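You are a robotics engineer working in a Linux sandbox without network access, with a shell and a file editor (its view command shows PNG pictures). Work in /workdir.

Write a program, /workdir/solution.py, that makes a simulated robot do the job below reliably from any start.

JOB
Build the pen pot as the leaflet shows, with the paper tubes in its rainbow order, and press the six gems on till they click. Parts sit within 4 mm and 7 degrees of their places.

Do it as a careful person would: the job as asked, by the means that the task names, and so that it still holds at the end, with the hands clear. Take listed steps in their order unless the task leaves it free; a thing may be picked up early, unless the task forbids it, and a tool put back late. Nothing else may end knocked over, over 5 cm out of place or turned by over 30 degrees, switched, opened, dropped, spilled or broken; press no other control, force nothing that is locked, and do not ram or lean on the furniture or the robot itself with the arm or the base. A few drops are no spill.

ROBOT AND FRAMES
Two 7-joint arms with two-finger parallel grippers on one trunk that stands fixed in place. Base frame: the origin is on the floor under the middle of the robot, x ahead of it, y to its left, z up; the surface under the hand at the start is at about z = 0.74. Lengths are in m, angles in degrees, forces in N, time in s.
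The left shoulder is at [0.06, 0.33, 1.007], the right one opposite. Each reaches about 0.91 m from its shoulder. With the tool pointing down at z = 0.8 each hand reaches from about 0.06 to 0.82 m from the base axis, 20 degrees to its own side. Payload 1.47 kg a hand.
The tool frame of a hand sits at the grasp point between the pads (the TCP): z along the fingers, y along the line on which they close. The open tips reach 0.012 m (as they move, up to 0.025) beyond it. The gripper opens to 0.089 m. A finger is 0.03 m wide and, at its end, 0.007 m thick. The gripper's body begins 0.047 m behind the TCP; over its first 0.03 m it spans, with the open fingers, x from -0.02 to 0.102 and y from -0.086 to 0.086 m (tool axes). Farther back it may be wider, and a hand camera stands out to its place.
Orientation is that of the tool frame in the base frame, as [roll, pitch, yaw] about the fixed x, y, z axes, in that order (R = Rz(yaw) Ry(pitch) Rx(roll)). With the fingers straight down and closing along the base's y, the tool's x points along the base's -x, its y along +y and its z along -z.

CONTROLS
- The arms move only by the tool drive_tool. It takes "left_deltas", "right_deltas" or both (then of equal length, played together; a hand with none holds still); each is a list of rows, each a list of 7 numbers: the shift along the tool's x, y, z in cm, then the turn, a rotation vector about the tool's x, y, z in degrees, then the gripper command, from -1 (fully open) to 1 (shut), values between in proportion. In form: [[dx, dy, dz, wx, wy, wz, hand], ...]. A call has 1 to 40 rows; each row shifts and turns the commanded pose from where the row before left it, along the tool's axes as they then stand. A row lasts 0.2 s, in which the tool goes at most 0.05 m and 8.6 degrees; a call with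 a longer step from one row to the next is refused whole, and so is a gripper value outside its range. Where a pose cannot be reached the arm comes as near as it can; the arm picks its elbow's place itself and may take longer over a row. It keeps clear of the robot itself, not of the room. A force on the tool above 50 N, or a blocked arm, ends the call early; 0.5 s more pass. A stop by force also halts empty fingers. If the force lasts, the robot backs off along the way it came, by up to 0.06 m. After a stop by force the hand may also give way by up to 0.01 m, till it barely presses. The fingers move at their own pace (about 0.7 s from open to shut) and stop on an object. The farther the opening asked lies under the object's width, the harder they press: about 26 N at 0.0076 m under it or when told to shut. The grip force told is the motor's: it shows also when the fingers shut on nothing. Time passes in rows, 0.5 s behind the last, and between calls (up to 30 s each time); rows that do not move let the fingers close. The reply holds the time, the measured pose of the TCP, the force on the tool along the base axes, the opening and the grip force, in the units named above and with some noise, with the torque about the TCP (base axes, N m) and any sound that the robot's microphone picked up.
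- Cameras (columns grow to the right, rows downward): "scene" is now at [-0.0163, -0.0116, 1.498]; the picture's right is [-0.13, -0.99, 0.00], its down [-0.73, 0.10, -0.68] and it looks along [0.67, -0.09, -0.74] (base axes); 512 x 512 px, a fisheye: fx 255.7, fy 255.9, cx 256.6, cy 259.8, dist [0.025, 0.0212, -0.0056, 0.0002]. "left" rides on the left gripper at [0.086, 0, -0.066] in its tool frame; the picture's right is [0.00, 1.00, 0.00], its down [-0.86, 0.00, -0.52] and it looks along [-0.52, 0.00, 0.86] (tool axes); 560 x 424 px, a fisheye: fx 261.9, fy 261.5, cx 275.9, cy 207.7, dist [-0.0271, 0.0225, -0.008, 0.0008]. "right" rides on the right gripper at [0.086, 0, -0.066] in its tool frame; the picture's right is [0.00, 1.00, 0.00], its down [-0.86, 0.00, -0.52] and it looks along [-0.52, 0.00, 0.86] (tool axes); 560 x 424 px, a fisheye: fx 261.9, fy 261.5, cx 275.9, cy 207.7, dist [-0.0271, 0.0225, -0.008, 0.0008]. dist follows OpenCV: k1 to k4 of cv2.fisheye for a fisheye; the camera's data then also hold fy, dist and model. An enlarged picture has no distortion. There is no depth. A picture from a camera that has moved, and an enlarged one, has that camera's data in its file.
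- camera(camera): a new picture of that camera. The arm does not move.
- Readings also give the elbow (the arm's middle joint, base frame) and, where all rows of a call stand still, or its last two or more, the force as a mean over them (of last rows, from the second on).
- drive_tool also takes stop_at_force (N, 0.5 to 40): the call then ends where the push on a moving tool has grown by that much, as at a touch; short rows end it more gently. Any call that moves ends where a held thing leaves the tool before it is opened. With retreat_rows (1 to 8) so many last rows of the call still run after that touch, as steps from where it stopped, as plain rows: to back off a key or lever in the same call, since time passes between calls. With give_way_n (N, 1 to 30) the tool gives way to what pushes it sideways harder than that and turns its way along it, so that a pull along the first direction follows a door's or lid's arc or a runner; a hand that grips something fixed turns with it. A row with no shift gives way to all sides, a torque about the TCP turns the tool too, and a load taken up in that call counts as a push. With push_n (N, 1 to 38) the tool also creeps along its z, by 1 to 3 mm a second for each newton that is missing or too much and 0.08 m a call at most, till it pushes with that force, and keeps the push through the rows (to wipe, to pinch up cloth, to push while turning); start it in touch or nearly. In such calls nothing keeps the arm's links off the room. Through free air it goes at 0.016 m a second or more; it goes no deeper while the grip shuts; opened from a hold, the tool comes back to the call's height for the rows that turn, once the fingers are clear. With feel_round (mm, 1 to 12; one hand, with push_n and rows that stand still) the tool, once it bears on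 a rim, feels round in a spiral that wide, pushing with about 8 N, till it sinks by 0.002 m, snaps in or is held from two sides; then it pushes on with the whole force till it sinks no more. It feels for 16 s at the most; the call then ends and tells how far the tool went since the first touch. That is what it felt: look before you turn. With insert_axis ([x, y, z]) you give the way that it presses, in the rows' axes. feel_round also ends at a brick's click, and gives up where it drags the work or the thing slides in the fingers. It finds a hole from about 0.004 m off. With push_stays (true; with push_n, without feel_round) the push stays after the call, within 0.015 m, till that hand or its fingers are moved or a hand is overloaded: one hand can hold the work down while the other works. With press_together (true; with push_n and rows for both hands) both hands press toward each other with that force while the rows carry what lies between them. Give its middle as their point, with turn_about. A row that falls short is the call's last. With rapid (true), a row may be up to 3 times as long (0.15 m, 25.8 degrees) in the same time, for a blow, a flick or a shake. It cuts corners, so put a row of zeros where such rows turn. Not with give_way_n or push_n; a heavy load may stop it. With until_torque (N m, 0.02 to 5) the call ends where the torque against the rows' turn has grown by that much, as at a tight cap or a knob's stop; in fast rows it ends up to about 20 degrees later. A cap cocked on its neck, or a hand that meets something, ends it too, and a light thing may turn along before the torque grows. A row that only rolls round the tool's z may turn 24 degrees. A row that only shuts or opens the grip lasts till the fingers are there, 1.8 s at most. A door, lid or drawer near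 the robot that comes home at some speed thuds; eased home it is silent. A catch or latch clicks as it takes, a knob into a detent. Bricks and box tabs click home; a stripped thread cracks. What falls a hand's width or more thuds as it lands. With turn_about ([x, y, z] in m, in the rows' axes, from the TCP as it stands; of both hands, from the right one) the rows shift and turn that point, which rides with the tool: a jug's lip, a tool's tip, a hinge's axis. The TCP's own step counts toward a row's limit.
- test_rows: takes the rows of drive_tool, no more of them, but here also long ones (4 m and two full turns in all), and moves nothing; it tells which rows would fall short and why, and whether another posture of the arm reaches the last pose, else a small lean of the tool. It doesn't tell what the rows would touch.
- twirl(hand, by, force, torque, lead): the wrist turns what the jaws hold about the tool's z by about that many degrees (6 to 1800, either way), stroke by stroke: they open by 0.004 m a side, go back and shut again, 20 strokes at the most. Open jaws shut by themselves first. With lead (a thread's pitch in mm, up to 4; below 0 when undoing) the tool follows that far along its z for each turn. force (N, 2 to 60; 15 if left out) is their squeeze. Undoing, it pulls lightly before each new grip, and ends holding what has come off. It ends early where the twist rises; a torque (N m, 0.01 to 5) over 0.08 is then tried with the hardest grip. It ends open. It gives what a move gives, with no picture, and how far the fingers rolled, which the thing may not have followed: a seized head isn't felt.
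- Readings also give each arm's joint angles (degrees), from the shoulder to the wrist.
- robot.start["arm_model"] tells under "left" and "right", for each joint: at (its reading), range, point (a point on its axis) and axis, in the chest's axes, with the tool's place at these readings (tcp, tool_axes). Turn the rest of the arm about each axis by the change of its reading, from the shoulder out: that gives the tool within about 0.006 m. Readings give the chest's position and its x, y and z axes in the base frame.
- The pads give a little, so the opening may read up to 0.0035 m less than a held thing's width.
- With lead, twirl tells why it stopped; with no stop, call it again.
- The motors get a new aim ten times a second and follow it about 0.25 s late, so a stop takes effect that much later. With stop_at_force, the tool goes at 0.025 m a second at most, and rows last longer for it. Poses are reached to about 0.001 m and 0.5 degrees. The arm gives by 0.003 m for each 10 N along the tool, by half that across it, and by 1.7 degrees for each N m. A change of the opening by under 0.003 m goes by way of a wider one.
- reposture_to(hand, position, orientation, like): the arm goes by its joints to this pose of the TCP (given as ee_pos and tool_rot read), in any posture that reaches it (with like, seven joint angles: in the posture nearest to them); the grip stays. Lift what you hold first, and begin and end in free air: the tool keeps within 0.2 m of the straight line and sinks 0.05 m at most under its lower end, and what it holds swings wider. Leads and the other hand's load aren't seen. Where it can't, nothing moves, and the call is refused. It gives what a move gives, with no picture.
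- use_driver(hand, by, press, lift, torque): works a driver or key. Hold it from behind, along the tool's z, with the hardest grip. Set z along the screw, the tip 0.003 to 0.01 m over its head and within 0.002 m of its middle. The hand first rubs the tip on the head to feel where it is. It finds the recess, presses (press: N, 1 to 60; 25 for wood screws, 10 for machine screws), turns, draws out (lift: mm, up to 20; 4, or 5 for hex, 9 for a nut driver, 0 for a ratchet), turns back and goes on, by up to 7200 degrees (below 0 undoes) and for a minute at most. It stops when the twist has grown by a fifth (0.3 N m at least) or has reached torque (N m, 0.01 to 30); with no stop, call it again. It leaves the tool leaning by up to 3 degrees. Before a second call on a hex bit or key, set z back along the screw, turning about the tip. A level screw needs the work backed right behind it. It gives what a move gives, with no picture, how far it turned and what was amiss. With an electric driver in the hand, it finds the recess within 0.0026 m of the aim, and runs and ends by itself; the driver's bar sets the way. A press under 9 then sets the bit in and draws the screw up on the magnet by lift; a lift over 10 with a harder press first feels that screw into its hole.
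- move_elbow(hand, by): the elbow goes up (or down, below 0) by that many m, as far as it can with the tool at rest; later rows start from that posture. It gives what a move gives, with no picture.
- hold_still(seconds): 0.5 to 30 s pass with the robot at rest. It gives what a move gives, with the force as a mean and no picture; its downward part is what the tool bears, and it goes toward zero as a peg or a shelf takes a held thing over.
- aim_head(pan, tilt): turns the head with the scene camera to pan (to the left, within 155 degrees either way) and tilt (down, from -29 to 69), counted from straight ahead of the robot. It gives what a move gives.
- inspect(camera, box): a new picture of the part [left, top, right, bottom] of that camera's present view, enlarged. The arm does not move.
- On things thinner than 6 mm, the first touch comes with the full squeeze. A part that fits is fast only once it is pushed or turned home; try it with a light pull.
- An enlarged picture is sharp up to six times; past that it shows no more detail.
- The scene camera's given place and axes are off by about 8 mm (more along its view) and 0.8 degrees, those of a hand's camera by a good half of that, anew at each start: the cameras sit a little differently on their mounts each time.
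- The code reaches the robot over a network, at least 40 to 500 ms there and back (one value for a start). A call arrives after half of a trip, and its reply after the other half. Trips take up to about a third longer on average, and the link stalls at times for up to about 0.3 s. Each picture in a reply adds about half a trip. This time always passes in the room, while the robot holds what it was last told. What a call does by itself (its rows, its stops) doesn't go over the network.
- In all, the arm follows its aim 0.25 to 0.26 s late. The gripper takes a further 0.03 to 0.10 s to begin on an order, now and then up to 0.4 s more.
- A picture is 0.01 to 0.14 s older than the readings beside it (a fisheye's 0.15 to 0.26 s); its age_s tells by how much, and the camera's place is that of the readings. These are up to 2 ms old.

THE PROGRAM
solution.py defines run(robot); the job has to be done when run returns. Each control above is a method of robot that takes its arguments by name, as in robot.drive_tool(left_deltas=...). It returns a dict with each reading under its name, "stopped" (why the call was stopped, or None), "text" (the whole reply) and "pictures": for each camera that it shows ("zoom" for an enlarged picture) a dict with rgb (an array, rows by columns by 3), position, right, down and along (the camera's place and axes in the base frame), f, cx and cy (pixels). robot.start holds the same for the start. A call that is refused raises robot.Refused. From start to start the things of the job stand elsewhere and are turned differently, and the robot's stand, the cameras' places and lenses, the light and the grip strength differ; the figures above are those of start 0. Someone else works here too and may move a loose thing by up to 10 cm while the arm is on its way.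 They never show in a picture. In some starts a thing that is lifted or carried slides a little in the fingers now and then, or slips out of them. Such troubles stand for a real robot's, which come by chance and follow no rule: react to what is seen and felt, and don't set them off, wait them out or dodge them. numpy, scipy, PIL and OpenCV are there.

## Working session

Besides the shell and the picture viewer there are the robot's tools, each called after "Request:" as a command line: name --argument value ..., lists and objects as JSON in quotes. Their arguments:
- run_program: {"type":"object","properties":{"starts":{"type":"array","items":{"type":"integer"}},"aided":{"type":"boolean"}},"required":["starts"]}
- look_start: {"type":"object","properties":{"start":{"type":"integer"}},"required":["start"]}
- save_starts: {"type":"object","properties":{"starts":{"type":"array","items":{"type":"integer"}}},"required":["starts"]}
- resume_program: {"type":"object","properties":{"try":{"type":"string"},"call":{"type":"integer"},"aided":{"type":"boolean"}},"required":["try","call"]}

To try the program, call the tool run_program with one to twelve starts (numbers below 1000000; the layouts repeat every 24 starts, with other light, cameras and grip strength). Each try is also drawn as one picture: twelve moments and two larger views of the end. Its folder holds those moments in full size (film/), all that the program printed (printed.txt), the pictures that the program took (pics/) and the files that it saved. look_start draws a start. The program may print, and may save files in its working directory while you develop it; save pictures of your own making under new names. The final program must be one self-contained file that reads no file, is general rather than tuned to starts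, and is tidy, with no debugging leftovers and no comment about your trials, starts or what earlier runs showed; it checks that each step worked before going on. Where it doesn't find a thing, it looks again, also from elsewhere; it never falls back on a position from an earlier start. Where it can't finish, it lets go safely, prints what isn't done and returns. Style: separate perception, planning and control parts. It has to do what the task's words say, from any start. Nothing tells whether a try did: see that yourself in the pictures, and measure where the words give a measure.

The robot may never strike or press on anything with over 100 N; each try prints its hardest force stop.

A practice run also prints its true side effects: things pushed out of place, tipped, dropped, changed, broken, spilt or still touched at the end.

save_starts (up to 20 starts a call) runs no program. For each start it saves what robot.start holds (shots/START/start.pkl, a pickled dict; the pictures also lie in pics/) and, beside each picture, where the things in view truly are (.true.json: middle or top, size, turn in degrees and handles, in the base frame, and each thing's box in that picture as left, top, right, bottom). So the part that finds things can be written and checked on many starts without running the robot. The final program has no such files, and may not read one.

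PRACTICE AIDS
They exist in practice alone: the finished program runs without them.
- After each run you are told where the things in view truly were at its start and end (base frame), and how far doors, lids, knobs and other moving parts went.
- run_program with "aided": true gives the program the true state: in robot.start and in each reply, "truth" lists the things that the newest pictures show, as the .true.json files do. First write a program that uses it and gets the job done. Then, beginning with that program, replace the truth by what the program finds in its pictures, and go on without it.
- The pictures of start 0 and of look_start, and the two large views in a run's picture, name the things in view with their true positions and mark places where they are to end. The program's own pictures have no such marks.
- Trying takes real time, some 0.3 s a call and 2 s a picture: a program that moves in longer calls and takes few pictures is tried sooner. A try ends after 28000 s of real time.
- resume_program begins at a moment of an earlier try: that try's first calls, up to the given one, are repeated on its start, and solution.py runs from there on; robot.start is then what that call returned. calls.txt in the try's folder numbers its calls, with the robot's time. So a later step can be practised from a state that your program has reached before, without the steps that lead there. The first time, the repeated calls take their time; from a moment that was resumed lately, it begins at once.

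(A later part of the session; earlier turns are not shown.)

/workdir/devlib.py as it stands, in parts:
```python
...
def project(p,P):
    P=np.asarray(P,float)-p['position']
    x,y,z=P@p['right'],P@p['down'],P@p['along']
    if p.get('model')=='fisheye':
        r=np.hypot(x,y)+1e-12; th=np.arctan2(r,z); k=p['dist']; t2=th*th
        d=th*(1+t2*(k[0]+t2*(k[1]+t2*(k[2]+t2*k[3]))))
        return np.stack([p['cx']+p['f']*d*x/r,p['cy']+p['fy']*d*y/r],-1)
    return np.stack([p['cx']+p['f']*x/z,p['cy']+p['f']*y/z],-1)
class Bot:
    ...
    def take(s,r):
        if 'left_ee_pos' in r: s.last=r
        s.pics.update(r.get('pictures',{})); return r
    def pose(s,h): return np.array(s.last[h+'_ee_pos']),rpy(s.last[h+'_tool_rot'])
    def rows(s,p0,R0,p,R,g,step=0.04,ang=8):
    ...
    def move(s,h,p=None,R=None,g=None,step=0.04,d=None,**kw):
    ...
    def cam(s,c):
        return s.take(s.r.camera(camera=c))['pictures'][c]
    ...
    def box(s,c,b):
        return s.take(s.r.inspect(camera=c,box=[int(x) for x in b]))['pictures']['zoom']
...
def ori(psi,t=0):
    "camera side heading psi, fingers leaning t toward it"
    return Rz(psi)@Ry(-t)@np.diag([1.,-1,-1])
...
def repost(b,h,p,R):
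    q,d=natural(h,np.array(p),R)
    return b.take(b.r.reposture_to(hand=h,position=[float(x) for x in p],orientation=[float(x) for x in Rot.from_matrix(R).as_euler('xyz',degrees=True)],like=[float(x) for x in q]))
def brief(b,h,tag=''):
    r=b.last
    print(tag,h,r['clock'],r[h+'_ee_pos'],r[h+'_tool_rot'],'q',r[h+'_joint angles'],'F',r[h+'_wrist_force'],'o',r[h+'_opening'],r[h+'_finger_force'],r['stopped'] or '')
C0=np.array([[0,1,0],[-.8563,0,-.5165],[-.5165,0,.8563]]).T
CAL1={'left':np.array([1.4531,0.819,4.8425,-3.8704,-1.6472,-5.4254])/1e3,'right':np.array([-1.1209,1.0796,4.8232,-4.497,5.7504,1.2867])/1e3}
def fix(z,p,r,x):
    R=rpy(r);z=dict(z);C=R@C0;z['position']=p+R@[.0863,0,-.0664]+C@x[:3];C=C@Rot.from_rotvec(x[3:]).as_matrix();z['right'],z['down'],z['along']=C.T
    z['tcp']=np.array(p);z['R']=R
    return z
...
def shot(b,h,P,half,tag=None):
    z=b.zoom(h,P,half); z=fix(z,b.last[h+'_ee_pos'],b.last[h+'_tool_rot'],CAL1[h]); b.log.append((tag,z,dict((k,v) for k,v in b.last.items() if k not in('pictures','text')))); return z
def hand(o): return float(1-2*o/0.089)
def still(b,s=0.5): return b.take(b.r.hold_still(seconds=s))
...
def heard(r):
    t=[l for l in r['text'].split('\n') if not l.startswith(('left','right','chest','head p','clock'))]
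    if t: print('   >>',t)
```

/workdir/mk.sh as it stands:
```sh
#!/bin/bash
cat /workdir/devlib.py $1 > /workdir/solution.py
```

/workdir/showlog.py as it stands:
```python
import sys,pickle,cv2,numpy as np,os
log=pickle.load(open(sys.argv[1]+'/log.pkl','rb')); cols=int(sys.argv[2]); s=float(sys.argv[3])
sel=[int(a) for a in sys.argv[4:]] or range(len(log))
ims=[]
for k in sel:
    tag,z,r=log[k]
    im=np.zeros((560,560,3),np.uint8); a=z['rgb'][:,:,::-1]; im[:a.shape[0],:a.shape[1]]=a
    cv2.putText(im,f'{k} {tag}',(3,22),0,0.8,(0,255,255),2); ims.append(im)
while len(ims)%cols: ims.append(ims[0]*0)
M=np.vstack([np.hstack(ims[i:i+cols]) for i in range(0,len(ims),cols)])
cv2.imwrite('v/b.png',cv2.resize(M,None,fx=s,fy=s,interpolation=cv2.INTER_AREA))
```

View /workdir/v/b.png

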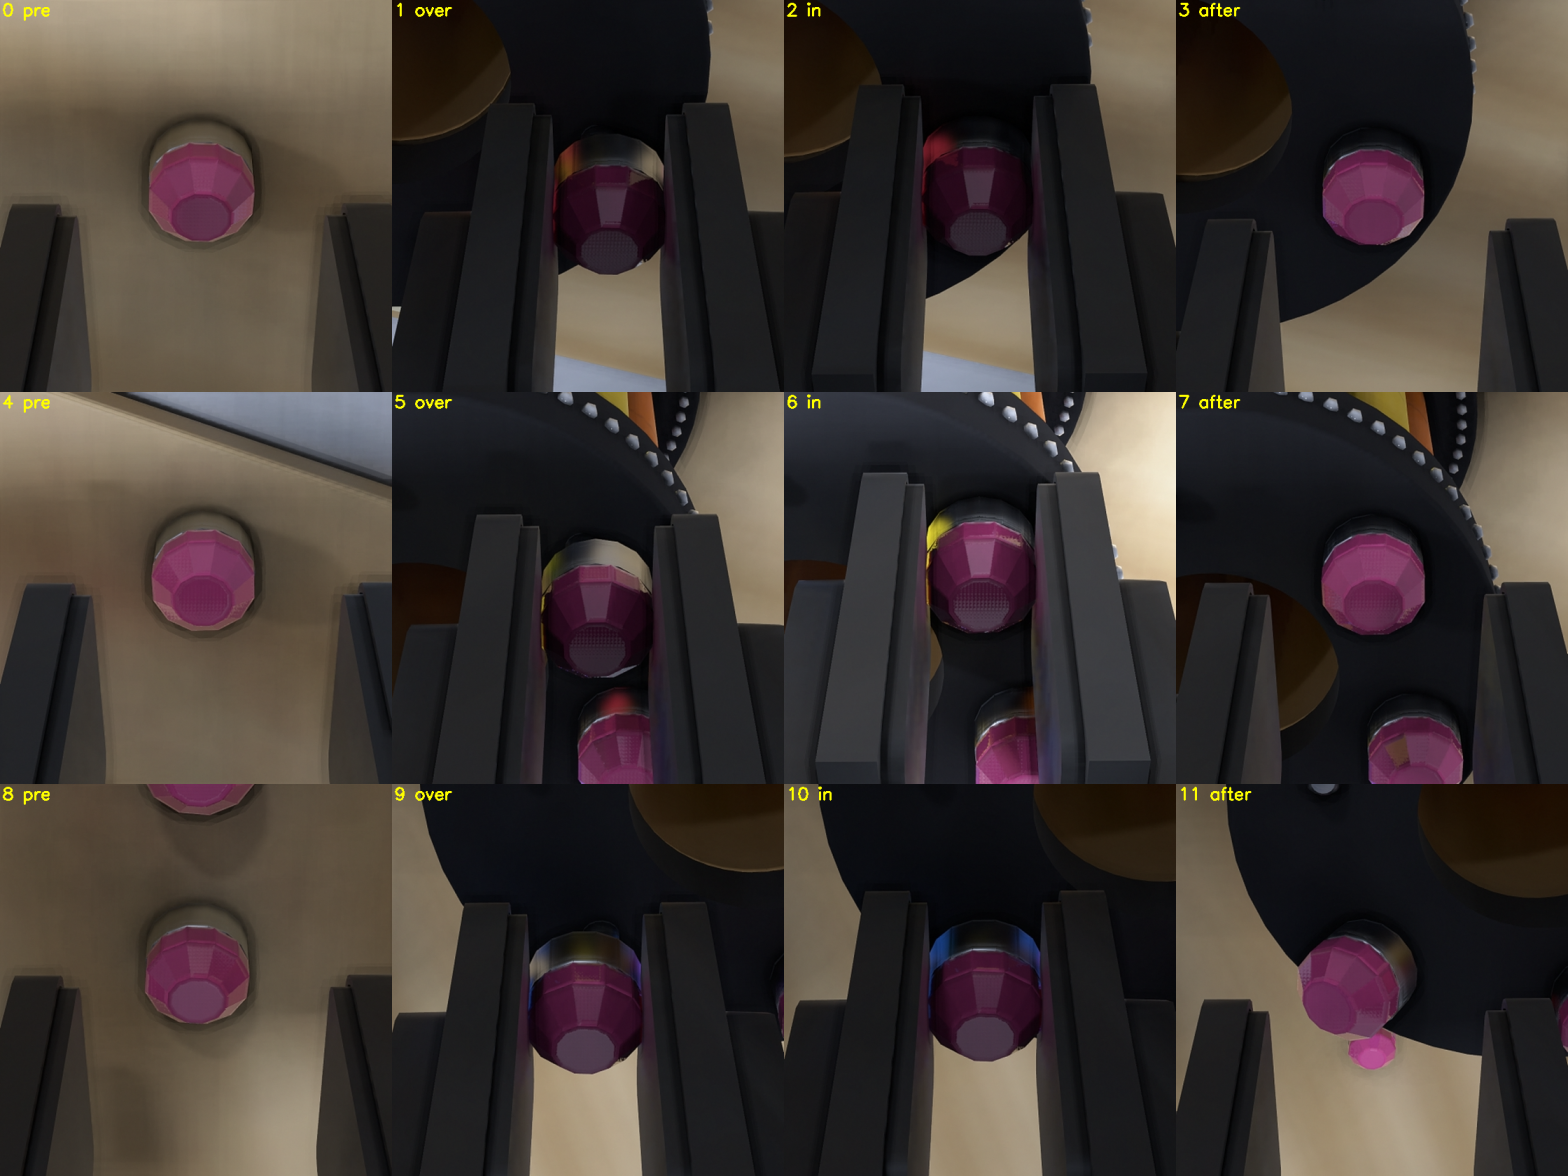

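```bash
cd /workdir && sed -n '288,302p' runs/014_start1/calls.txt; cat > t12.py <<'EOF'
def run(robot):
    robot.start.setdefault('pictures',{})
    b=Bot(robot); h='right'; b.grip[h]=1
    p0,R=b.pose(h)
    r=b.move(h,d=[0,0,-0.0035],step=0.001,stop_at_force=3); brief(b,h,'touch')
    r=b.take(robot.drive_tool(right_deltas=[[0,0,0,0,0,0,1]]*3,push_n=10,feel_round=4)); brief(b,h,'felt'); heard(r); print((b.pose(h)[0]-p0)*1000)
    still(b); brief(b,h,'still')
    S=p0-[0,0,.03]
    shot(b,h,S,50,'in')
    r=b.move(h,g=hand(0.024)); heard(r)
    b.move(h,d=[0,0,0.025]); still(b); shot(b,h,S,80,'after')
    pickle.dump(b.log,open('log.pkl','wb'))
EOF
./mk.sh t12.py
```

```text
288 370.8 s drive_tool
289 372.9 s drive_tool
290 374.1 s drive_tool
291 375.0 s drive_tool
292 376.0 s hold_still
293 376.1 s camera
294 376.2 s inspect
295 378.6 s drive_tool
296 379.7 s hold_still
297 381.6 s drive_tool
298 382.7 s hold_still
299 384.2 s drive_tool
300 385.3 s hold_still
301 387.3 s drive_tool
302 388.4 s hold_still
```

Request:
resume_program --try "014_start1" --call 292

```text
start 1: the program ran to its end; ended at 401 s after 10 calls; force stops 0; side effects: none; picture: runs/015_start1/film.png
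truly, at the start (base frame, m): paper tube middle [0.64, 0.15, 0.795], turned -90.0 degrees; paper tube middle [0.64, -0.195, 0.795], turned -90.0 degrees; paper tube middle [0.71, 0.085, 0.795], turned -90.0 degrees; paper tube middle [0.71, -0.26, 0.795], turned -90.0 degrees; paper tube middle [0.71, 0.215, 0.795], turned -90.0 degrees; paper tube middle [0.64, -0.325, 0.795], turned -90.0 degrees; paper tube middle [0.71, -0.195, 0.795], turned -90.0 degrees; paper tube middle [0.71, 0.15, 0.795], turned -90.0 degrees; paper tube middle [0.64, -0.26, 0.795], turned -90.0 degrees; paper tube middle [0.64, 0.085, 0.795], turned -90.0 degrees; paper tube middle [0.71, -0.325, 0.795], turned -90.0 degrees; paper tube middle [0.64, 0.215, 0.795], turned -90.0 degrees; card liner middle [0.658, 0.299, 0.795], turned 9.0 degrees; stud collar middle [0.51, 0.224, 0.76], turned -80.0 degrees; press-on gem middle [0.547, 0.005, 0.754], turned -35.0 degrees; press-on gem middle [0.538, -0.027, 0.754], turned -94.0 degrees
truly, at the end (base frame, m): paper tube middle [0.646, -0.024, 0.807], turned -99.0 degrees; paper tube middle [0.619, -0.039, 0.807], turned -102.0 degrees; paper tube middle [0.675, -0.054, 0.807], turned -90.0 degrees; paper tube middle [0.619, -0.069, 0.807], turned -103.0 degrees; paper tube middle [0.661, -0.028, 0.807], turned -92.0 degrees; paper tube middle [0.63, -0.028, 0.807], turned -96.0 degrees; paper tube middle [0.671, -0.069, 0.807], turned -90.0 degrees; paper tube middle [0.616, -0.054, 0.808], turned -101.0 degrees; paper tube middle [0.672, -0.039, 0.807], turned -89.0 degrees; card liner middle [0.644, -0.055, 0.807], turned -17.0 degrees; stud collar middle [0.645, -0.055, 0.856], turned -90.0 degrees; press-on gem middle [0.547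, 0.005, 0.754], turned -35.0 degrees; press-on gem middle [0.619, -0.063, 0.872], turned -83.0 degrees; press-on gem middle [0.672, -0.071, 0.869], turned 65.0 degrees; press-on gem middle [0.645, -0.087, 0.869], turned -57.0 degrees; press-on gem middle [0.587, -0.179, 0.754], turned 53.0 degrees
touch right 378.2 [0.6159, -0.0695, 0.8969] [-179.9, 0.1, 75.0] q [24.3, 31.5, 1.0, 85.4, -0.6, 63.3, -49.5] F [0.0, 0.4, 1.0] o 0.0139 24.9 
felt right 395.6 [0.6149, -0.0653, 0.8915] [179.5, 0.2, 75.0] q [24.4, 31.7, 1.6, 86.1, -1.5, 62.0, -48.5] F [0.4, -0.1, 8.3] o 0.0139 25.2 
   >> ['the right tool went since the first touch: [-0.0024, 0.0037, -0.0035]']
[-0.6  4.2 -8.2]
still right 396.7 [0.6146, -0.0652, 0.8915] [179.5, 0.2, 75.0] q [24.4, 31.7, 1.6, 86.1, -1.5, 62.0, -48.5] F [0.0, 0.2, 8.4] o 0.0139 24.7
```

```bash
cd /workdir && python3 showlog.py runs/015_start1 2 0.7; tail -8 runs/015_start1/calls.txt
```

```text
295 396.7 s hold_still
296 396.8 s camera
297 396.9 s inspect
298 398.5 s drive_tool
299 399.3 s drive_tool
300 400.4 s hold_still
301 400.5 s camera
302 400.6 s inspect
```

View /workdir/v/b.png

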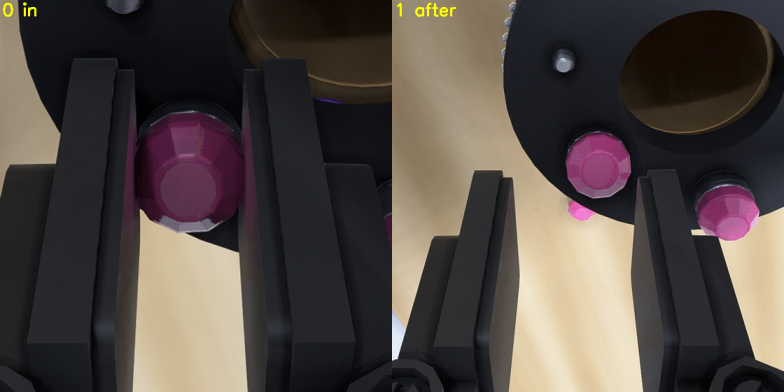

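```bash
cd /workdir && cat > t13.py <<'EOF'
def run(robot):
    np.set_printoptions(precision=1,suppress=True,linewidth=150)
    b=Bot(robot); h='right'
    for k,s in(('left',1),('right',-1)):
        r=repost(b,k,[0.26,s*0.45,1.1],ori(s*-15,20))
    R=ori(20,8); P=np.array([.64,-.08,.93])
    b.move(h,P,R); 
    def e(tag,T): 
        p,Q=b.pose(h); print(tag,(p-T)*1000,Rot.from_matrix(Q@R.T).as_rotvec(degrees=True)*10)
    def sh(d,n=1,pad=0):
        Q=b.pose(h)[1]; b.take(robot.drive_tool(right_deltas=[[*map(float,Q.T@np.array(d)/10/n),0,0,0,-1]]*n+[[0,0,0,0,0,0,-1]]*pad))
    e('arrive',P)
    for i in range(3): still(b); e('still',P)
    for i in range(2): sh([0,0,0]); e('zero',P)
    for ax in range(3):
        for s in (1,1,1,1,1,-1,-1,-1,-1,-1):
            d=np.zeros(3); d[ax]=.3*s; sh(d,1,2); e(f'ax{ax} {s}',P)
    rng=np.random.default_rng(0)
    for gain in (1,0.6):
      for i in range(6):
        T=P+[*rng.uniform(-.03,.03,2),0]
        b.move(h,T+[0,0,.02],R); still(b); out=[(b.pose(h)[0]-T)*1000]
        for dz in (-10,-4,-3,-3):
            err=(b.pose(h)[0]-T)*1000; sh([-gain*err[0],-gain*err[1],dz],2,2); out.append((b.pose(h)[0]-T)*1000)
        print(gain,*[o[:2] for o in out],out[-1][2].round(1))
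EOF
./mk.sh t13.py
```

```text
(no output)
```

Request:
run_program --starts '[1]'

```text
start 1: the program ran to its end; ended at 144 s after 110 calls; force stops 0; side effects: none; picture: runs/016_start1/film.png
truly, at the start (base frame, m): paper tube middle [0.64, 0.15, 0.795], turned -90.0 degrees; paper tube middle [0.64, -0.195, 0.795], turned -90.0 degrees; paper tube middle [0.71, 0.085, 0.795], turned -90.0 degrees; paper tube middle [0.71, -0.26, 0.795], turned -90.0 degrees; paper tube middle [0.71, 0.215, 0.795], turned -90.0 degrees; paper tube middle [0.64, -0.325, 0.795], turned -90.0 degrees; paper tube middle [0.71, -0.195, 0.795], turned -90.0 degrees; paper tube middle [0.71, 0.15, 0.795], turned -90.0 degrees; paper tube middle [0.64, -0.26, 0.795], turned -90.0 degrees; paper tube middle [0.64, 0.085, 0.795], turned -90.0 degrees; paper tube middle [0.71, -0.325, 0.795], turned -90.0 degrees; paper tube middle [0.64, 0.215, 0.795], turned -90.0 degrees; card liner middle [0.658, 0.299, 0.795], turned 9.0 degrees; stud collar middle [0.51, 0.224, 0.76], turned -80.0 degrees; press-on gem middle [0.547, 0.005, 0.754], turned -35.0 degrees; press-on gem middle [0.538, -0.027, 0.754], turned -94.0 degrees
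truly, at the end (base frame, m): paper tube middle [0.64, 0.15, 0.795], turned -90.0 degrees; paper tube middle [0.64, -0.195, 0.795], turned -90.0 degrees; paper tube middle [0.71, 0.085, 0.795], turned -90.0 degrees; paper tube middle [0.71, -0.26, 0.795], turned -90.0 degrees; paper tube middle [0.71, 0.215, 0.795], turned -90.0 degrees; paper tube middle [0.64, -0.325, 0.795], turned -90.0 degrees; paper tube middle [0.71, -0.195, 0.795], turned -90.0 degrees; paper tube middle [0.71, 0.15, 0.795], turned -90.0 degrees; paper tube middle [0.64, -0.26, 0.795], turned -90.0 degrees; paper tube middle [0.64, 0.085, 0.795], turned -90.0 degrees; paper tube middle [0.71, -0.325, 0.795], turned -90.0 degrees; paper tube middle [0.64, 0.215, 0.795], turned -90.0 degrees; card liner middle [0.658, 0.299, 0.795], turned 9.0 degrees; stud collar middle [0.51, 0.224, 0.76], turned -80.0 degrees; press-on gem middle [0.547, 0.005, 0.754], turned -35.0 degrees; press-on gem middle [0.538, -0.027, 0.754], turned -94.0 degrees
arrive [ 1.2  2.1 -0.6] [ 1.5  1.6 -1.7]
still [ 0.3  1.6 -1.3] [ 1.5  1.6 -0.7]
still [ 0.3  1.6 -1.3] [ 1.5  1.6 -0.7]
still [ 0.3  1.6 -1.3] [ 1.5  1.6 -0.7]
zero [ 0.3  1.6 -1.3] [ 1.5  1.6 -0.7]
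zero [ 0.3  1.6 -1.3] [ 1.5  1.6 -0.7]
ax0 1 [ 0.3  1.6 -1.3] [ 1.5  1.6 -0.7]
ax0 1 [ 0.4  0.8 -1.4] [ 1.5  1.6 -0.7]
ax0 1 [ 0.8  0.7 -0.2] [ 1.5  1.6 -0.7]
ax0 1 [ 0.8  0.7 -0.2] [ 1.5  1.6 -0.7]
ax0 1 [ 1.3  1.  -0.3] [ 1.5  1.6 -0.7]
ax0 -1 [ 1.2  1.  -0.2] [ 1.5  1.6 -0.7]
ax0 -1 [ 0.5  0.7 -1.2] [ 1.5  1.6 -0.7]
ax0 -1 [ 0.5  0.7 -1.3] [ 1.5  1.6 -0.7]
ax0 -1 [ 0.5  0.7 -1.3] [ 1.5  1.6 -0.7]
ax0 -1 [-0.6  0.5 -1.3] [ 1.5  1.6 -0.7]
ax1 1 [-0.6  0.5 -1.3] [ 1.5  1.6 -0.7]
ax1 1 [-0.5  0.6 -0.2] [ 1.5  1.6 -0.7]
ax1 1 [-0.5  0.5 -0.3] [ 1.5  1.6 -0.7]
ax1 1 [-0.5  0.5 -0.3] [ 1.5  1.6 -0.7]
ax1 1 [-0.6  1.6 -0.4] [ 1.5  1.6 -0.7]
ax1 -1 [-0.6  1.5 -0.4] [ 1.5  1.6 -0.7]
ax1 -1 [-0.5  0.5 -0.2] [ 1.5  1.6 -0.7]
ax1 -1 [-0.5  0.5 -0.3] [ 1.5  1.6 -0.7]
ax1 -1 [-0.5  0.5 -0.3] [ 1.5  1.6 -0.7]
ax1 -1 [-0.3 -0.4 -1.3] [ 1.5  1.6 -0.7]
ax2 1 [-0.3 -0.3 -0.1] [ 1.5  1.6 -0.7]
ax2 1 [-0.3 -0.3 -0.3] [ 1.5  1.6 -0.7]
ax2 1 [-0.3 -0.3 -0.3] [ 1.5  1.6 -0.7]
ax2 1 [-0.3 -0.3 -0.3] [ 1.5  1.6 -0.7]
ax2 1 [-0.2 -0.4  0.8] [ 1.5  1.6 -0.7]
ax2 -1 [-0.2 -0.4  0.8] [ 1.5  1.6 -0.7]
ax2 -1 [-0.5 -0.2 -0.3] [ 1.5  1.6 -0.7]
ax2 -1 [-0.5 -0.2 -0.2] [ 1.5  1.6 -0.7]
ax2 -1 [-0.5 -0.2 -0.2] [ 1.5  1.6 -0.7]
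ax2 -1 [-0.5 -0.2 -0.2] [ 1.5  1.6 -0.7]
1 [-0.5  0.7] [ 1.  -0.5] [ 0.3 -0.7] [-0.1  0.3] [ 0.2 -0.7] -0.4
1 [0.3 0.6] [-0.7  0.5] [-0.5 -0.2] [-0.5 -0.1] [-0.3  0.1] -0.2
1 [0.1 0.1] [ 0.3 -0.8] [0.  0.6] [ 0.4 -0.3] [-0.3 -0.4] 0.2
1 [-0.4  0.5] [0.2 0.4] [ 0.3 -0.8] [0.1 0.3] [0.4 0.5] -0.3
1 [-0.1 -0.8] [-0.4 -0. ] [-0.1  0.2] [-0.4  0.2] [ 0.8 -0.7] -0.4
1 [-0.8  0.5] [ 0.2 -0.2] [0.7 0. ] [-0.4  0. ] [-0.4  0.1] -0.2
0.6 [ 0.4 -0.5] [ 0.3 -0.2] [ 0.4 -0.1] [-0.3  0.9] [-0.4 -0. ] 0.3
0.6 [ 0.8 -0.1] [ 0.5 -0.2] [-0.6  0.1] [-0.5 -0. ] [0.3 0.3] 0.4
0.6 [-0.2 -0.2] [ 0.6 -0.4] [0.1 0. ] [-0.1  0.1] [-0.1  0.2] -0.8
0.6 [0.  0.2] [-0.1 -0.4] [ 0.2 -0.5] [-0.2  0.5] [ 0.1 -0.5] 0.6
0.6 [-0.3 -0.4] [ 0.  -0.2] [-0.3  0.9] [ 0.1 -0.1] [0.3 0. ] 0.3
0.6 [-0.4 -0. ] [-0.1  0.2] [0.5 0.4] [ 0.1 -0.8] [ 0.1 -0.3] -1.1
```

```bash
cd /workdir && head -22 runs/016_start1/printed.txt
```

```text
arrive [ 1.2  2.1 -0.6] [ 1.5  1.6 -1.7]
still [ 0.3  1.6 -1.3] [ 1.5  1.6 -0.7]
still [ 0.3  1.6 -1.3] [ 1.5  1.6 -0.7]
still [ 0.3  1.6 -1.3] [ 1.5  1.6 -0.7]
zero [ 0.3  1.6 -1.3] [ 1.5  1.6 -0.7]
zero [ 0.3  1.6 -1.3] [ 1.5  1.6 -0.7]
ax0 1 [ 0.3  1.6 -1.3] [ 1.5  1.6 -0.7]
ax0 1 [ 0.4  0.8 -1.4] [ 1.5  1.6 -0.7]
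ax0 1 [ 0.8  0.7 -0.2] [ 1.5  1.6 -0.7]
ax0 1 [ 0.8  0.7 -0.2] [ 1.5  1.6 -0.7]
ax0 1 [ 1.3  1.  -0.3] [ 1.5  1.6 -0.7]
ax0 -1 [ 1.2  1.  -0.2] [ 1.5  1.6 -0.7]
ax0 -1 [ 0.5  0.7 -1.2] [ 1.5  1.6 -0.7]
ax0 -1 [ 0.5  0.7 -1.3] [ 1.5  1.6 -0.7]
ax0 -1 [ 0.5  0.7 -1.3] [ 1.5  1.6 -0.7]
ax0 -1 [-0.6  0.5 -1.3] [ 1.5  1.6 -0.7]
ax1 1 [-0.6  0.5 -1.3] [ 1.5  1.6 -0.7]
ax1 1 [-0.5  0.6 -0.2] [ 1.5  1.6 -0.7]
ax1 1 [-0.5  0.5 -0.3] [ 1.5  1.6 -0.7]
ax1 1 [-0.5  0.5 -0.3] [ 1.5  1.6 -0.7]
ax1 1 [-0.6  1.6 -0.4] [ 1.5  1.6 -0.7]
ax1 -1 [-0.6  1.5 -0.4] [ 1.5  1.6 -0.7]
```

```bash
cd /workdir && cat > t14.py <<'EOF'
def run(robot):
    np.set_printoptions(precision=2,suppress=True,linewidth=150)
    b=Bot(robot); h='right'
    for k,s in(('left',1),('right',-1)):
        r=repost(b,k,[0.26,s*0.45,1.1],ori(s*-15,20))
    R=ori(0,20); P=np.array([.62,-.055,.84]); B=np.array([.645,-.0547,.761])
    b.move(h,P+[0,0,.1],R); b.move(h,P,R); still(b)
    def sh(d,n=1,pad=0):
        Q=b.pose(h)[1]; b.take(robot.drive_tool(right_deltas=[[*map(float,Q.T@np.array(d)/10/n),0,0,0,-1]]*n+[[0,0,0,0,0,0,-1]]*pad))
    u,v=project(b.cam(h),B); box=[u-50,v-50,u+50,v+50]; g0=None
    for ax,s in [(0,0)]+[(1,1)]*7+[(1,-1)]*7+[(0,1)]*5+[(0,-1)]*5:
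        d=np.zeros(3); d[ax]=.3*s; sh(d,1,3); z=b.box(h,box); p,Q=b.pose(h)
        g=z['rgb'].mean(2).astype(np.float32); zz=fix(z,p,b.last[h+'_tool_rot'],CAL1[h])
        if g0 is None: g0,p0,uv0,w0=g,p,project(zz,B),project(z,B)
        (du,dv),_=cv2.phaseCorrelate(g0.copy(),g.copy(),cv2.createHanningWindow(g.shape[::-1],cv2.CV_32F))
        k=(B-z['position'])@z['along']/z['f']*1000
        print(ax,s,'read',(p-p0)*1000,'seen',np.array([du,dv])*k,'by reading',(project(zz,B)-uv0)*k,'by pic pose',(project(z,B)-w0)*k,b.last[h+'_joint angles'])
EOF
./mk.sh t14.py
```

```text
(no output)
```

Request:
run_program --starts '[1]'

```text
start 1: the program ran to its end; ended at 52 s after 56 calls; force stops 0; side effects: none; picture: runs/017_start1/film.png
truly, at the start (base frame, m): paper tube middle [0.64, 0.15, 0.795], turned -90.0 degrees; paper tube middle [0.64, -0.195, 0.795], turned -90.0 degrees; paper tube middle [0.71, 0.085, 0.795], turned -90.0 degrees; paper tube middle [0.71, -0.26, 0.795], turned -90.0 degrees; paper tube middle [0.71, 0.215, 0.795], turned -90.0 degrees; paper tube middle [0.64, -0.325, 0.795], turned -90.0 degrees; paper tube middle [0.71, -0.195, 0.795], turned -90.0 degrees; paper tube middle [0.71, 0.15, 0.795], turned -90.0 degrees; paper tube middle [0.64, -0.26, 0.795], turned -90.0 degrees; paper tube middle [0.64, 0.085, 0.795], turned -90.0 degrees; paper tube middle [0.71, -0.325, 0.795], turned -90.0 degrees; paper tube middle [0.64, 0.215, 0.795], turned -90.0 degrees; card liner middle [0.658, 0.299, 0.795], turned 9.0 degrees; stud collar middle [0.51, 0.224, 0.76], turned -80.0 degrees; press-on gem middle [0.547, 0.005, 0.754], turned -35.0 degrees; press-on gem middle [0.538, -0.027, 0.754], turned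 -94.0 degrees
truly, at the end (base frame, m): paper tube middle [0.64, 0.15, 0.795], turned -90.0 degrees; paper tube middle [0.64, -0.195, 0.795], turned -90.0 degrees; paper tube middle [0.71, 0.085, 0.795], turned -90.0 degrees; paper tube middle [0.71, -0.26, 0.795], turned -90.0 degrees; paper tube middle [0.71, 0.215, 0.795], turned -90.0 degrees; paper tube middle [0.64, -0.325, 0.795], turned -90.0 degrees; paper tube middle [0.71, -0.195, 0.795], turned -90.0 degrees; paper tube middle [0.71, 0.15, 0.795], turned -90.0 degrees; paper tube middle [0.64, -0.26, 0.795], turned -90.0 degrees; paper tube middle [0.64, 0.085, 0.795], turned -90.0 degrees; paper tube middle [0.71, -0.325, 0.795], turned -90.0 degrees; paper tube middle [0.64, 0.215, 0.795], turned -90.0 degrees; card liner middle [0.658, 0.299, 0.795], turned 9.0 degrees; stud collar middle [0.51, 0.224, 0.76], turned -80.0 degrees; press-on gem middle [0.547, 0.005, 0.754], turned -35.0 degrees; press-on gem middle [0.538, -0.027, 0.754], turned -94.0 degrees
.62] by reading [2.47 0.17] by pic pose [2.18 0.62] [-2.5, 33.0, 34.5, 105.1, -47.0, 36.8, 60.4]
1 -1 read [-0.6  2.2  0.1] seen [ 2.11 -0.42] by reading [ 2.27 -0.62] by pic pose [ 1.81 -0.15] [-2.5, 32.9, 34.5, 105.3, -47.0, 36.7, 60.5]
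1 -1 read [-0.5  1.1  0.2] seen [ 0.95 -0.2 ] by reading [ 1.13 -0.54] by pic pose [ 0.87 -0.06] [-2.6, 32.8, 34.5, 105.4, -46.9, 36.6, 60.4]
1 -1 read [-0.5  1.1  0.2] seen [ 0.97 -0.2 ] by reading [ 1.13 -0.54] by pic pose [ 0.86 -0.04] [-2.6, 32.8, 34.5, 105.4, -46.9, 36.6, 60.4]
1 -1 read [-0.3  0.   0.1] seen [-0.13 -0.01] by reading [ 0.   -0.32] by pic pose [0.1  0.14] [-2.8, 32.7, 34.5, 105.5, -46.9, 36.5, 60.3]
1 -1 read [-0.3  0.1  0.1] seen [-0.11  0.02] by reading [ 0.1  -0.32] by pic pose [0.12 0.23] [-2.8, 32.8, 34.5, 105.5, -46.9, 36.5, 60.3]
1 -1 read [-0.3  0.   0.1] seen [-0.12  0.02] by reading [ 0.   -0.32] by pic pose [0.12 0.23] [-2.8, 32.8, 34.5, 105.5, -46.9, 36.5, 60.3]
1 -1 read [-0.1 -1.   0.2] seen [-1.21  0.22] by reading [-1.03 -0.14] by pic pose [-0.82  0.33] [-2.9, 32.7, 34.5, 105.6, -46.9, 36.5, 60.2]
0 1 read [-0.1 -1.   0.2] seen [-1.21  0.24] by reading [-1.03 -0.14] by pic pose [-0.82  0.33] [-2.9, 32.7, 34.5, 105.6, -46.9, 36.5, 60.2]
0 1 read [-0.1 -0.9  0.2] seen [-1.2   0.23] by reading [-0.93 -0.14] by pic pose [-0.82  0.31] [-2.9, 32.7, 34.5, 105.6, -46.9, 36.5, 60.2]
0 1 read [ 0.8 -0.8 -0.1] seen [-1.02  1.37] by reading [-0.83  0.83] by pic pose [-0.81  1.1 ] [-2.8, 32.9, 34.4, 105.3, -46.9, 36.6, 60.1]
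0 1 read [ 0.9 -0.8  0. ] seen [-1.03  1.39] by reading [-0.83  0.91] by pic pose [-0.81  1.1 ] [-2.8, 32.9, 34.4, 105.3, -46.9, 36.6, 60.1]
0 1 read [ 0.9 -0.8  0. ] seen [-1.03  1.38] by reading [-0.83  0.91] by pic pose [-0.81  1.1 ] [-2.8, 32.9, 34.4, 105.3, -46.9, 36.6, 60.1]
0 -1 read [ 0.9 -0.8  0. ] seen [-1.02  1.4 ] by reading [-0.83  0.91] by pic pose [-0.81  1.1 ] [-2.8, 32.9, 34.4, 105.3, -46.9, 36.6, 60.1]
0 -1 read [ 0.9 -0.8  0. ] seen [-1.04  1.38] by reading [-0.83  0.91] by pic pose [-0.81  1.1 ] [-2.8, 32.9, 34.4, 105.3, -46.9, 36.6, 60.1]
0 -1 read [ 0.4 -0.4  0.1] seen [-0.74  0.65] by reading [-0.41  0.39] by pic pose [-0.41  0.63] [-2.8, 32.8, 34.4, 105.4, -46.9, 36.5, 60.2]
0 -1 read [ 0.4 -0.4  0.1] seen [-0.66  0.58] by reading [-0.41  0.39] by pic pose [-0.41  0.64] [-2.8, 32.8, 34.4, 105.4, -46.9, 36.5, 60.2]
0 -1 read [ 0.4 -0.4  0.1] seen [-0.64  0.57] by reading [-0.41  0.39] by pic pose [-0.41  0.64] [-2.8, 32.8, 34.4, 105.4, -46.9, 36.5, 60.2]
```

```bash
cd /workdir && head -12 runs/017_start1/printed.txt
```

```text
0 0 read [0. 0. 0.] seen [ 0. -0.] by reading [0. 0.] by pic pose [0. 0.] [-2.8, 32.8, 34.5, 105.5, -47.0, 36.6, 60.3]
1 1 read [0. 0. 0.] seen [0. 0.] by reading [0. 0.] by pic pose [-0.    0.02] [-2.8, 32.8, 34.5, 105.5, -47.0, 36.6, 60.3]
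1 1 read [0. 0. 0.] seen [ 0.01 -0.  ] by reading [0. 0.] by pic pose [-0.    0.02] [-2.8, 32.8, 34.5, 105.5, -47.0, 36.6, 60.3]
1 1 read [0. 0. 0.] seen [ 0.02 -0.01] by reading [0. 0.] by pic pose [ 0. -0.] [-2.8, 32.8, 34.5, 105.5, -47.0, 36.6, 60.3]
1 1 read [-0.2  1.1  0.1] seen [ 1.06 -0.21] by reading [ 1.13 -0.22] by pic pose [1.33 0.1 ] [-2.7, 32.8, 34.5, 105.4, -47.0, 36.6, 60.4]
1 1 read [-0.2  1.1  0.1] seen [ 1.06 -0.22] by reading [ 1.13 -0.22] by pic pose [ 1.32 -0.  ] [-2.7, 32.8, 34.5, 105.4, -47.0, 36.6, 60.4]
1 1 read [-0.2  1.1  0.1] seen [ 1.06 -0.22] by reading [ 1.13 -0.22] by pic pose [ 1.32 -0.  ] [-2.7, 32.8, 34.5, 105.4, -47.0, 36.6, 60.4]
1 1 read [0.2 2.4 0.2] seen [2.49 0.62] by reading [2.47 0.17] by pic pose [2.18 0.62] [-2.5, 33.0, 34.5, 105.1, -47.0, 36.8, 60.4]
1 -1 read [-0.6  2.2  0.1] seen [ 2.11 -0.42] by reading [ 2.27 -0.62] by pic pose [ 1.81 -0.15] [-2.5, 32.9, 34.5, 105.3, -47.0, 36.7, 60.5]
1 -1 read [-0.5  1.1  0.2] seen [ 0.95 -0.2 ] by reading [ 1.13 -0.54] by pic pose [ 0.87 -0.06] [-2.6, 32.8, 34.5, 105.4, -46.9, 36.6, 60.4]
1 -1 read [-0.5  1.1  0.2] seen [ 0.97 -0.2 ] by reading [ 1.13 -0.54] by pic pose [ 0.86 -0.04] [-2.6, 32.8, 34.5, 105.4, -46.9, 36.6, 60.4]
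1 -1 read [-0.3  0.   0.1] seen [-0.13 -0.01] by reading [ 0.   -0.32] by pic pose [0.1  0.14] [-2.8, 32.7, 34.5, 105.5, -46.9, 36.5, 60.3]
```

```bash
cd /workdir && python3 - <<'EOF'
import pickle,cv2,numpy as np
rows=[]
for s in (0,3,6,10):
    log=pickle.load(open(f'runs/008_start{s}/log.pkl','rb'))
    ims=[]
    for t,z,r in log[1:4]:
        im=np.zeros((512,512,3),np.uint8);a=z['rgb'][:,:,::-1];im[:a.shape[0],:a.shape[1]]=a;ims.append(im[:440])
    rows.append(np.hstack(ims))
print({k:(v if k!='rgb' else v.shape) for k,v in z.items()}); print(log[4][2].keys())
cv2.imwrite('v/b.png',np.vstack(rows))
EOF
```

```text
{'position': array([-2.0300e-02, -1.0000e-04,  1.4913e+00]), 'right': array([-5.e-04, -1.e+00,  0.e+00]), 'down': array([-7.872e-01,  4.000e-04, -6.167e-01]), 'along': array([ 6.167e-01, -3.000e-04, -7.872e-01]), 'f': 736.7, 'cx': -59.3, 'cy': 233.9, 'age_s': 0.232, 'rgb': (512, 512, 3)}
dict_keys(['stopped', 'clock', 'left_ee_pos', 'left_tool_rot', 'left_wrist_force', 'left_wrist_torque', 'left_opening', 'left_finger_force', 'left_joint angles', 'left_elbow', 'right_ee_pos', 'right_tool_rot', 'right_wrist_force', 'right_wrist_torque', 'right_opening', 'right_finger_force', 'right_joint angles', 'right_elbow', 'chest position', 'chest axes', 'head pan, tilt'])
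```

View /workdir/v/b.png

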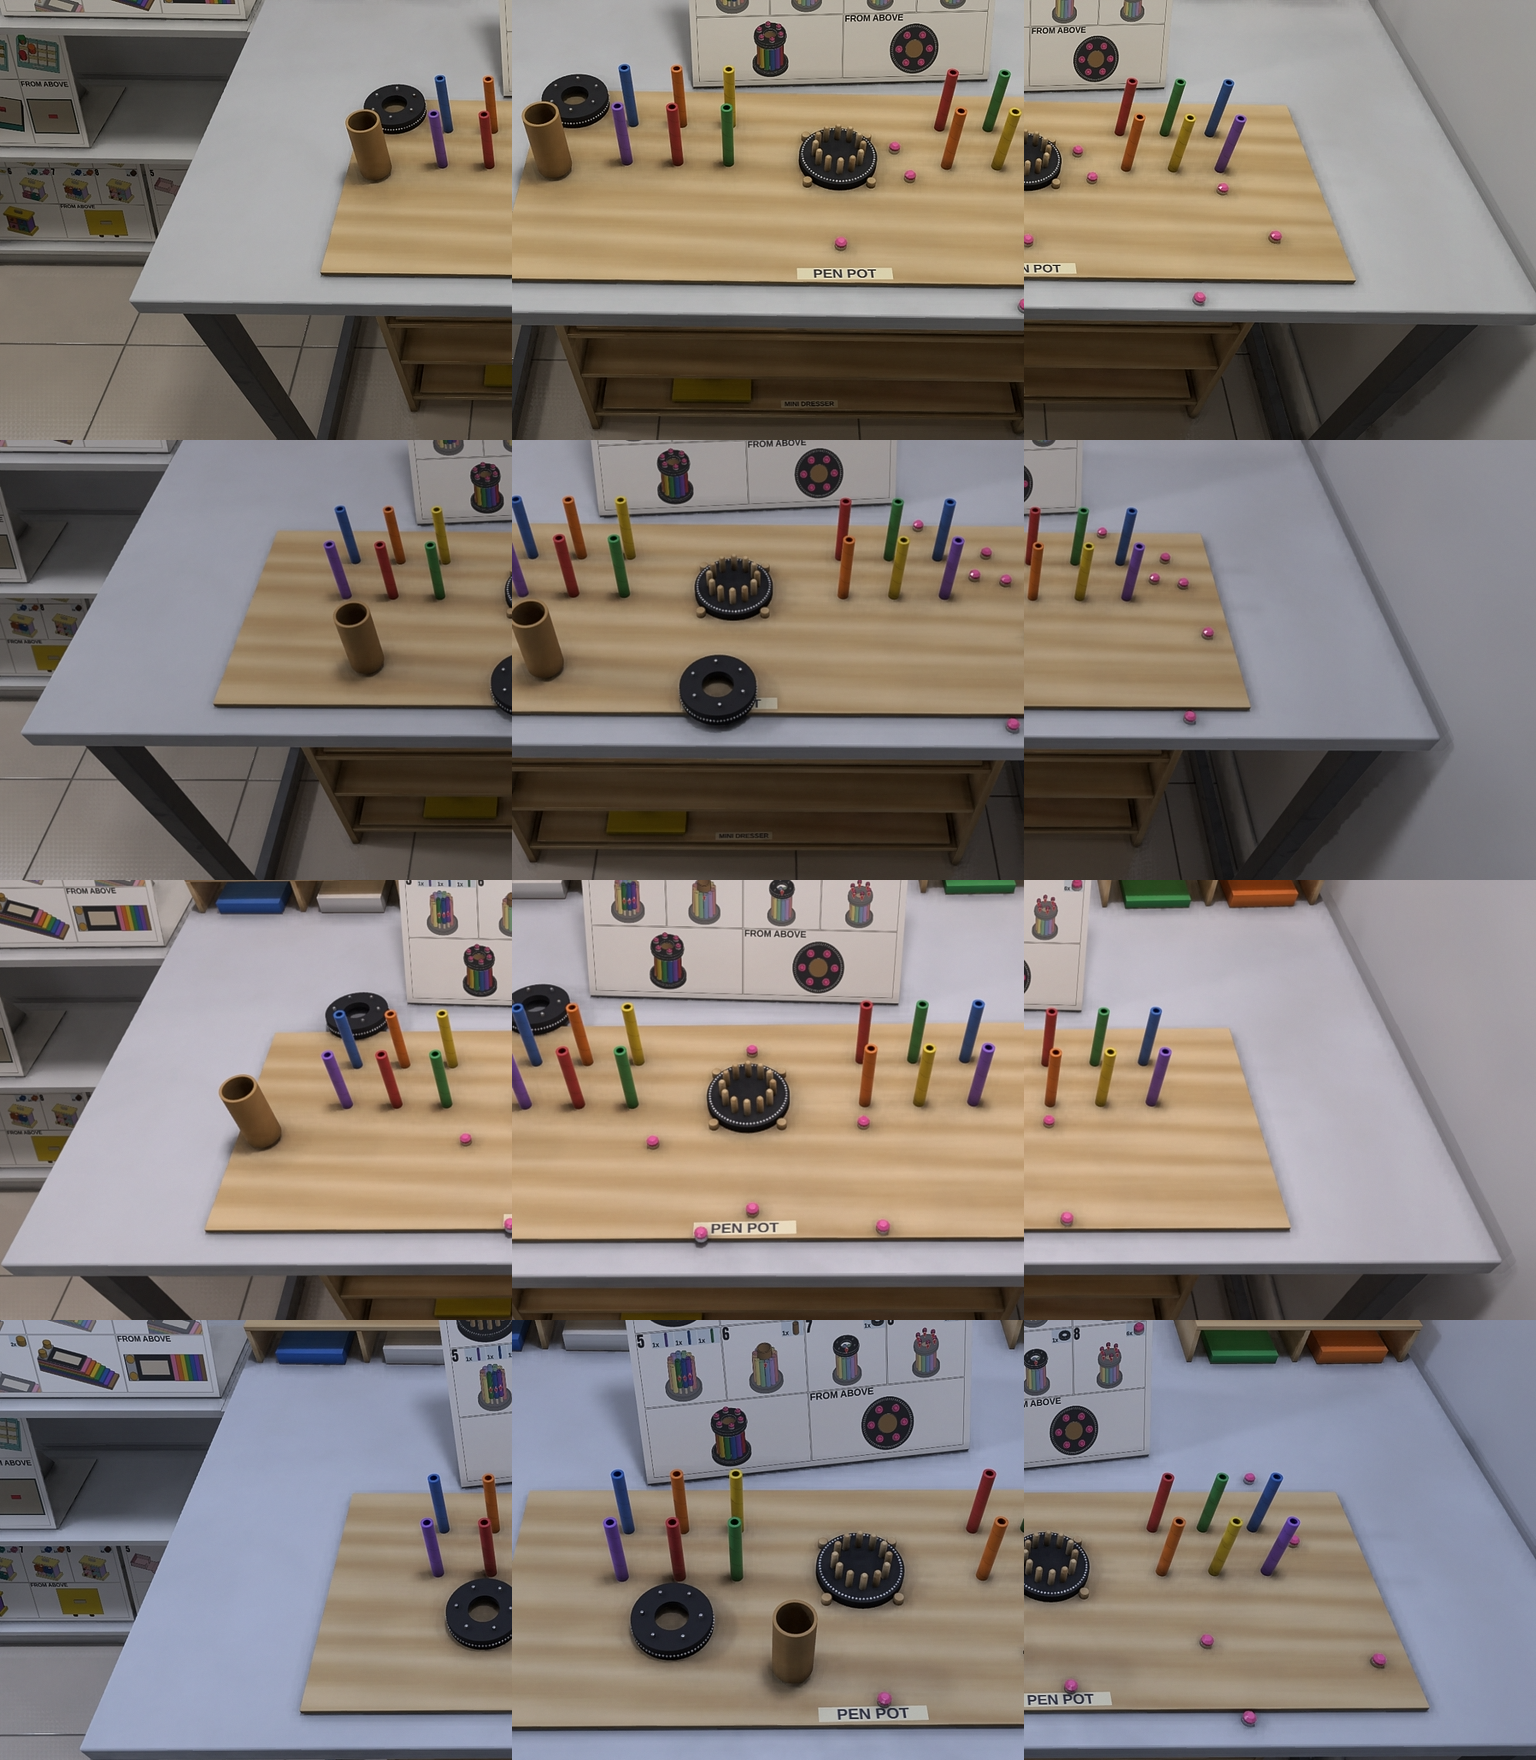

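```bash
mkdir -p /workdir/src && cd /workdir && cat > q.py <<'EOF'
import pickle,cv2,numpy as np,json,glob
from devlib import project
np.set_printoptions(precision=2,suppress=True,linewidth=170)
BX={0:(.695,-.105),2:(.645,-.055),3:(.695,.045),6:(.595,.045),7:(.545,-.055),10:(.545,-.105),29:(.695,.045),35:(.595,-.005)}
rows=[]
for s,B in BX.items():
    log=pickle.load(open(f'runs/008_start{s}/log.pkl','rb'))
    z=log[2][1]; a=np.linspace(0,6.28,200); P=np.c_[B[0]+.085*np.cos(a),B[1]+.085*np.sin(a),a*0+.748]
    uv=project(z,P).astype(int); m=np.median(z['rgb'][uv[:,1],uv[:,0]],0)
    P=np.c_[B[0]-.205+0*a,B[1]+(a-3.14)*.03,a*0+.74];uv=project(z,P).astype(int);t=np.median(z['rgb'][uv[:,1],uv[:,0]],0)
    print(s,m,m/m[1],t,t/t[1],(m/t)/(m/t)[1])
    if s in(3,10,6):
      z=log[1][1] if s!=10 else log[2][1]
      g=np.array([1.19,1,.69])*150/m
      im=(z['rgb']*g).astype(np.float32); hsv=cv2.cvtColor(im,cv2.COLOR_RGB2HSV)
      H=np.clip((hsv[...,0]-15)/40*255,0,255).astype(np.uint8);S=(hsv[...,1]*255).astype(np.uint8)
      rows.append(np.hstack([np.clip(im,0,255).astype(np.uint8)[:,:,::-1],cv2.applyColorMap(H,cv2.COLORMAP_TURBO),cv2.applyColorMap(S,cv2.COLORMAP_TURBO)])[:400])
cv2.imwrite('v/b.png',np.vstack(rows))
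EOF
python3 q.py
```

```text
0 [183.  154.  112.5] [1.19 1.   0.73] [156. 156. 156.] [1. 1. 1.] [1.19 1.   0.73]
2 [187. 156. 119.] [1.2  1.   0.76] [176.  175.  185.5] [1.01 1.   1.06] [1.19 1.   0.72]
3 [159.  135.5 104. ] [1.17 1.   0.77] [139.5 140.5 151.5] [0.99 1.   1.08] [1.18 1.   0.71]
6 [194.  161.  123.5] [1.2  1.   0.77] [171. 167. 176.] [1.02 1.   1.05] [1.18 1.   0.73]
7 [153. 137. 112.] [1.12 1.   0.82] [149. 159. 180.] [0.94 1.   1.13] [1.19 1.   0.72]
10 [151.  135.  112.5] [1.12 1.   0.83] [124. 131. 154.] [0.95 1.   1.18] [1.18 1.   0.71]
29 [178. 150. 120.] [1.19 1.   0.8 ] [142.  142.  155.5] [1.  1.  1.1] [1.19 1.   0.73]
35 [143. 122.  94.] [1.17 1.   0.77] [125. 128. 142.] [0.98 1.   1.11] [1.2  1.   0.69]
```

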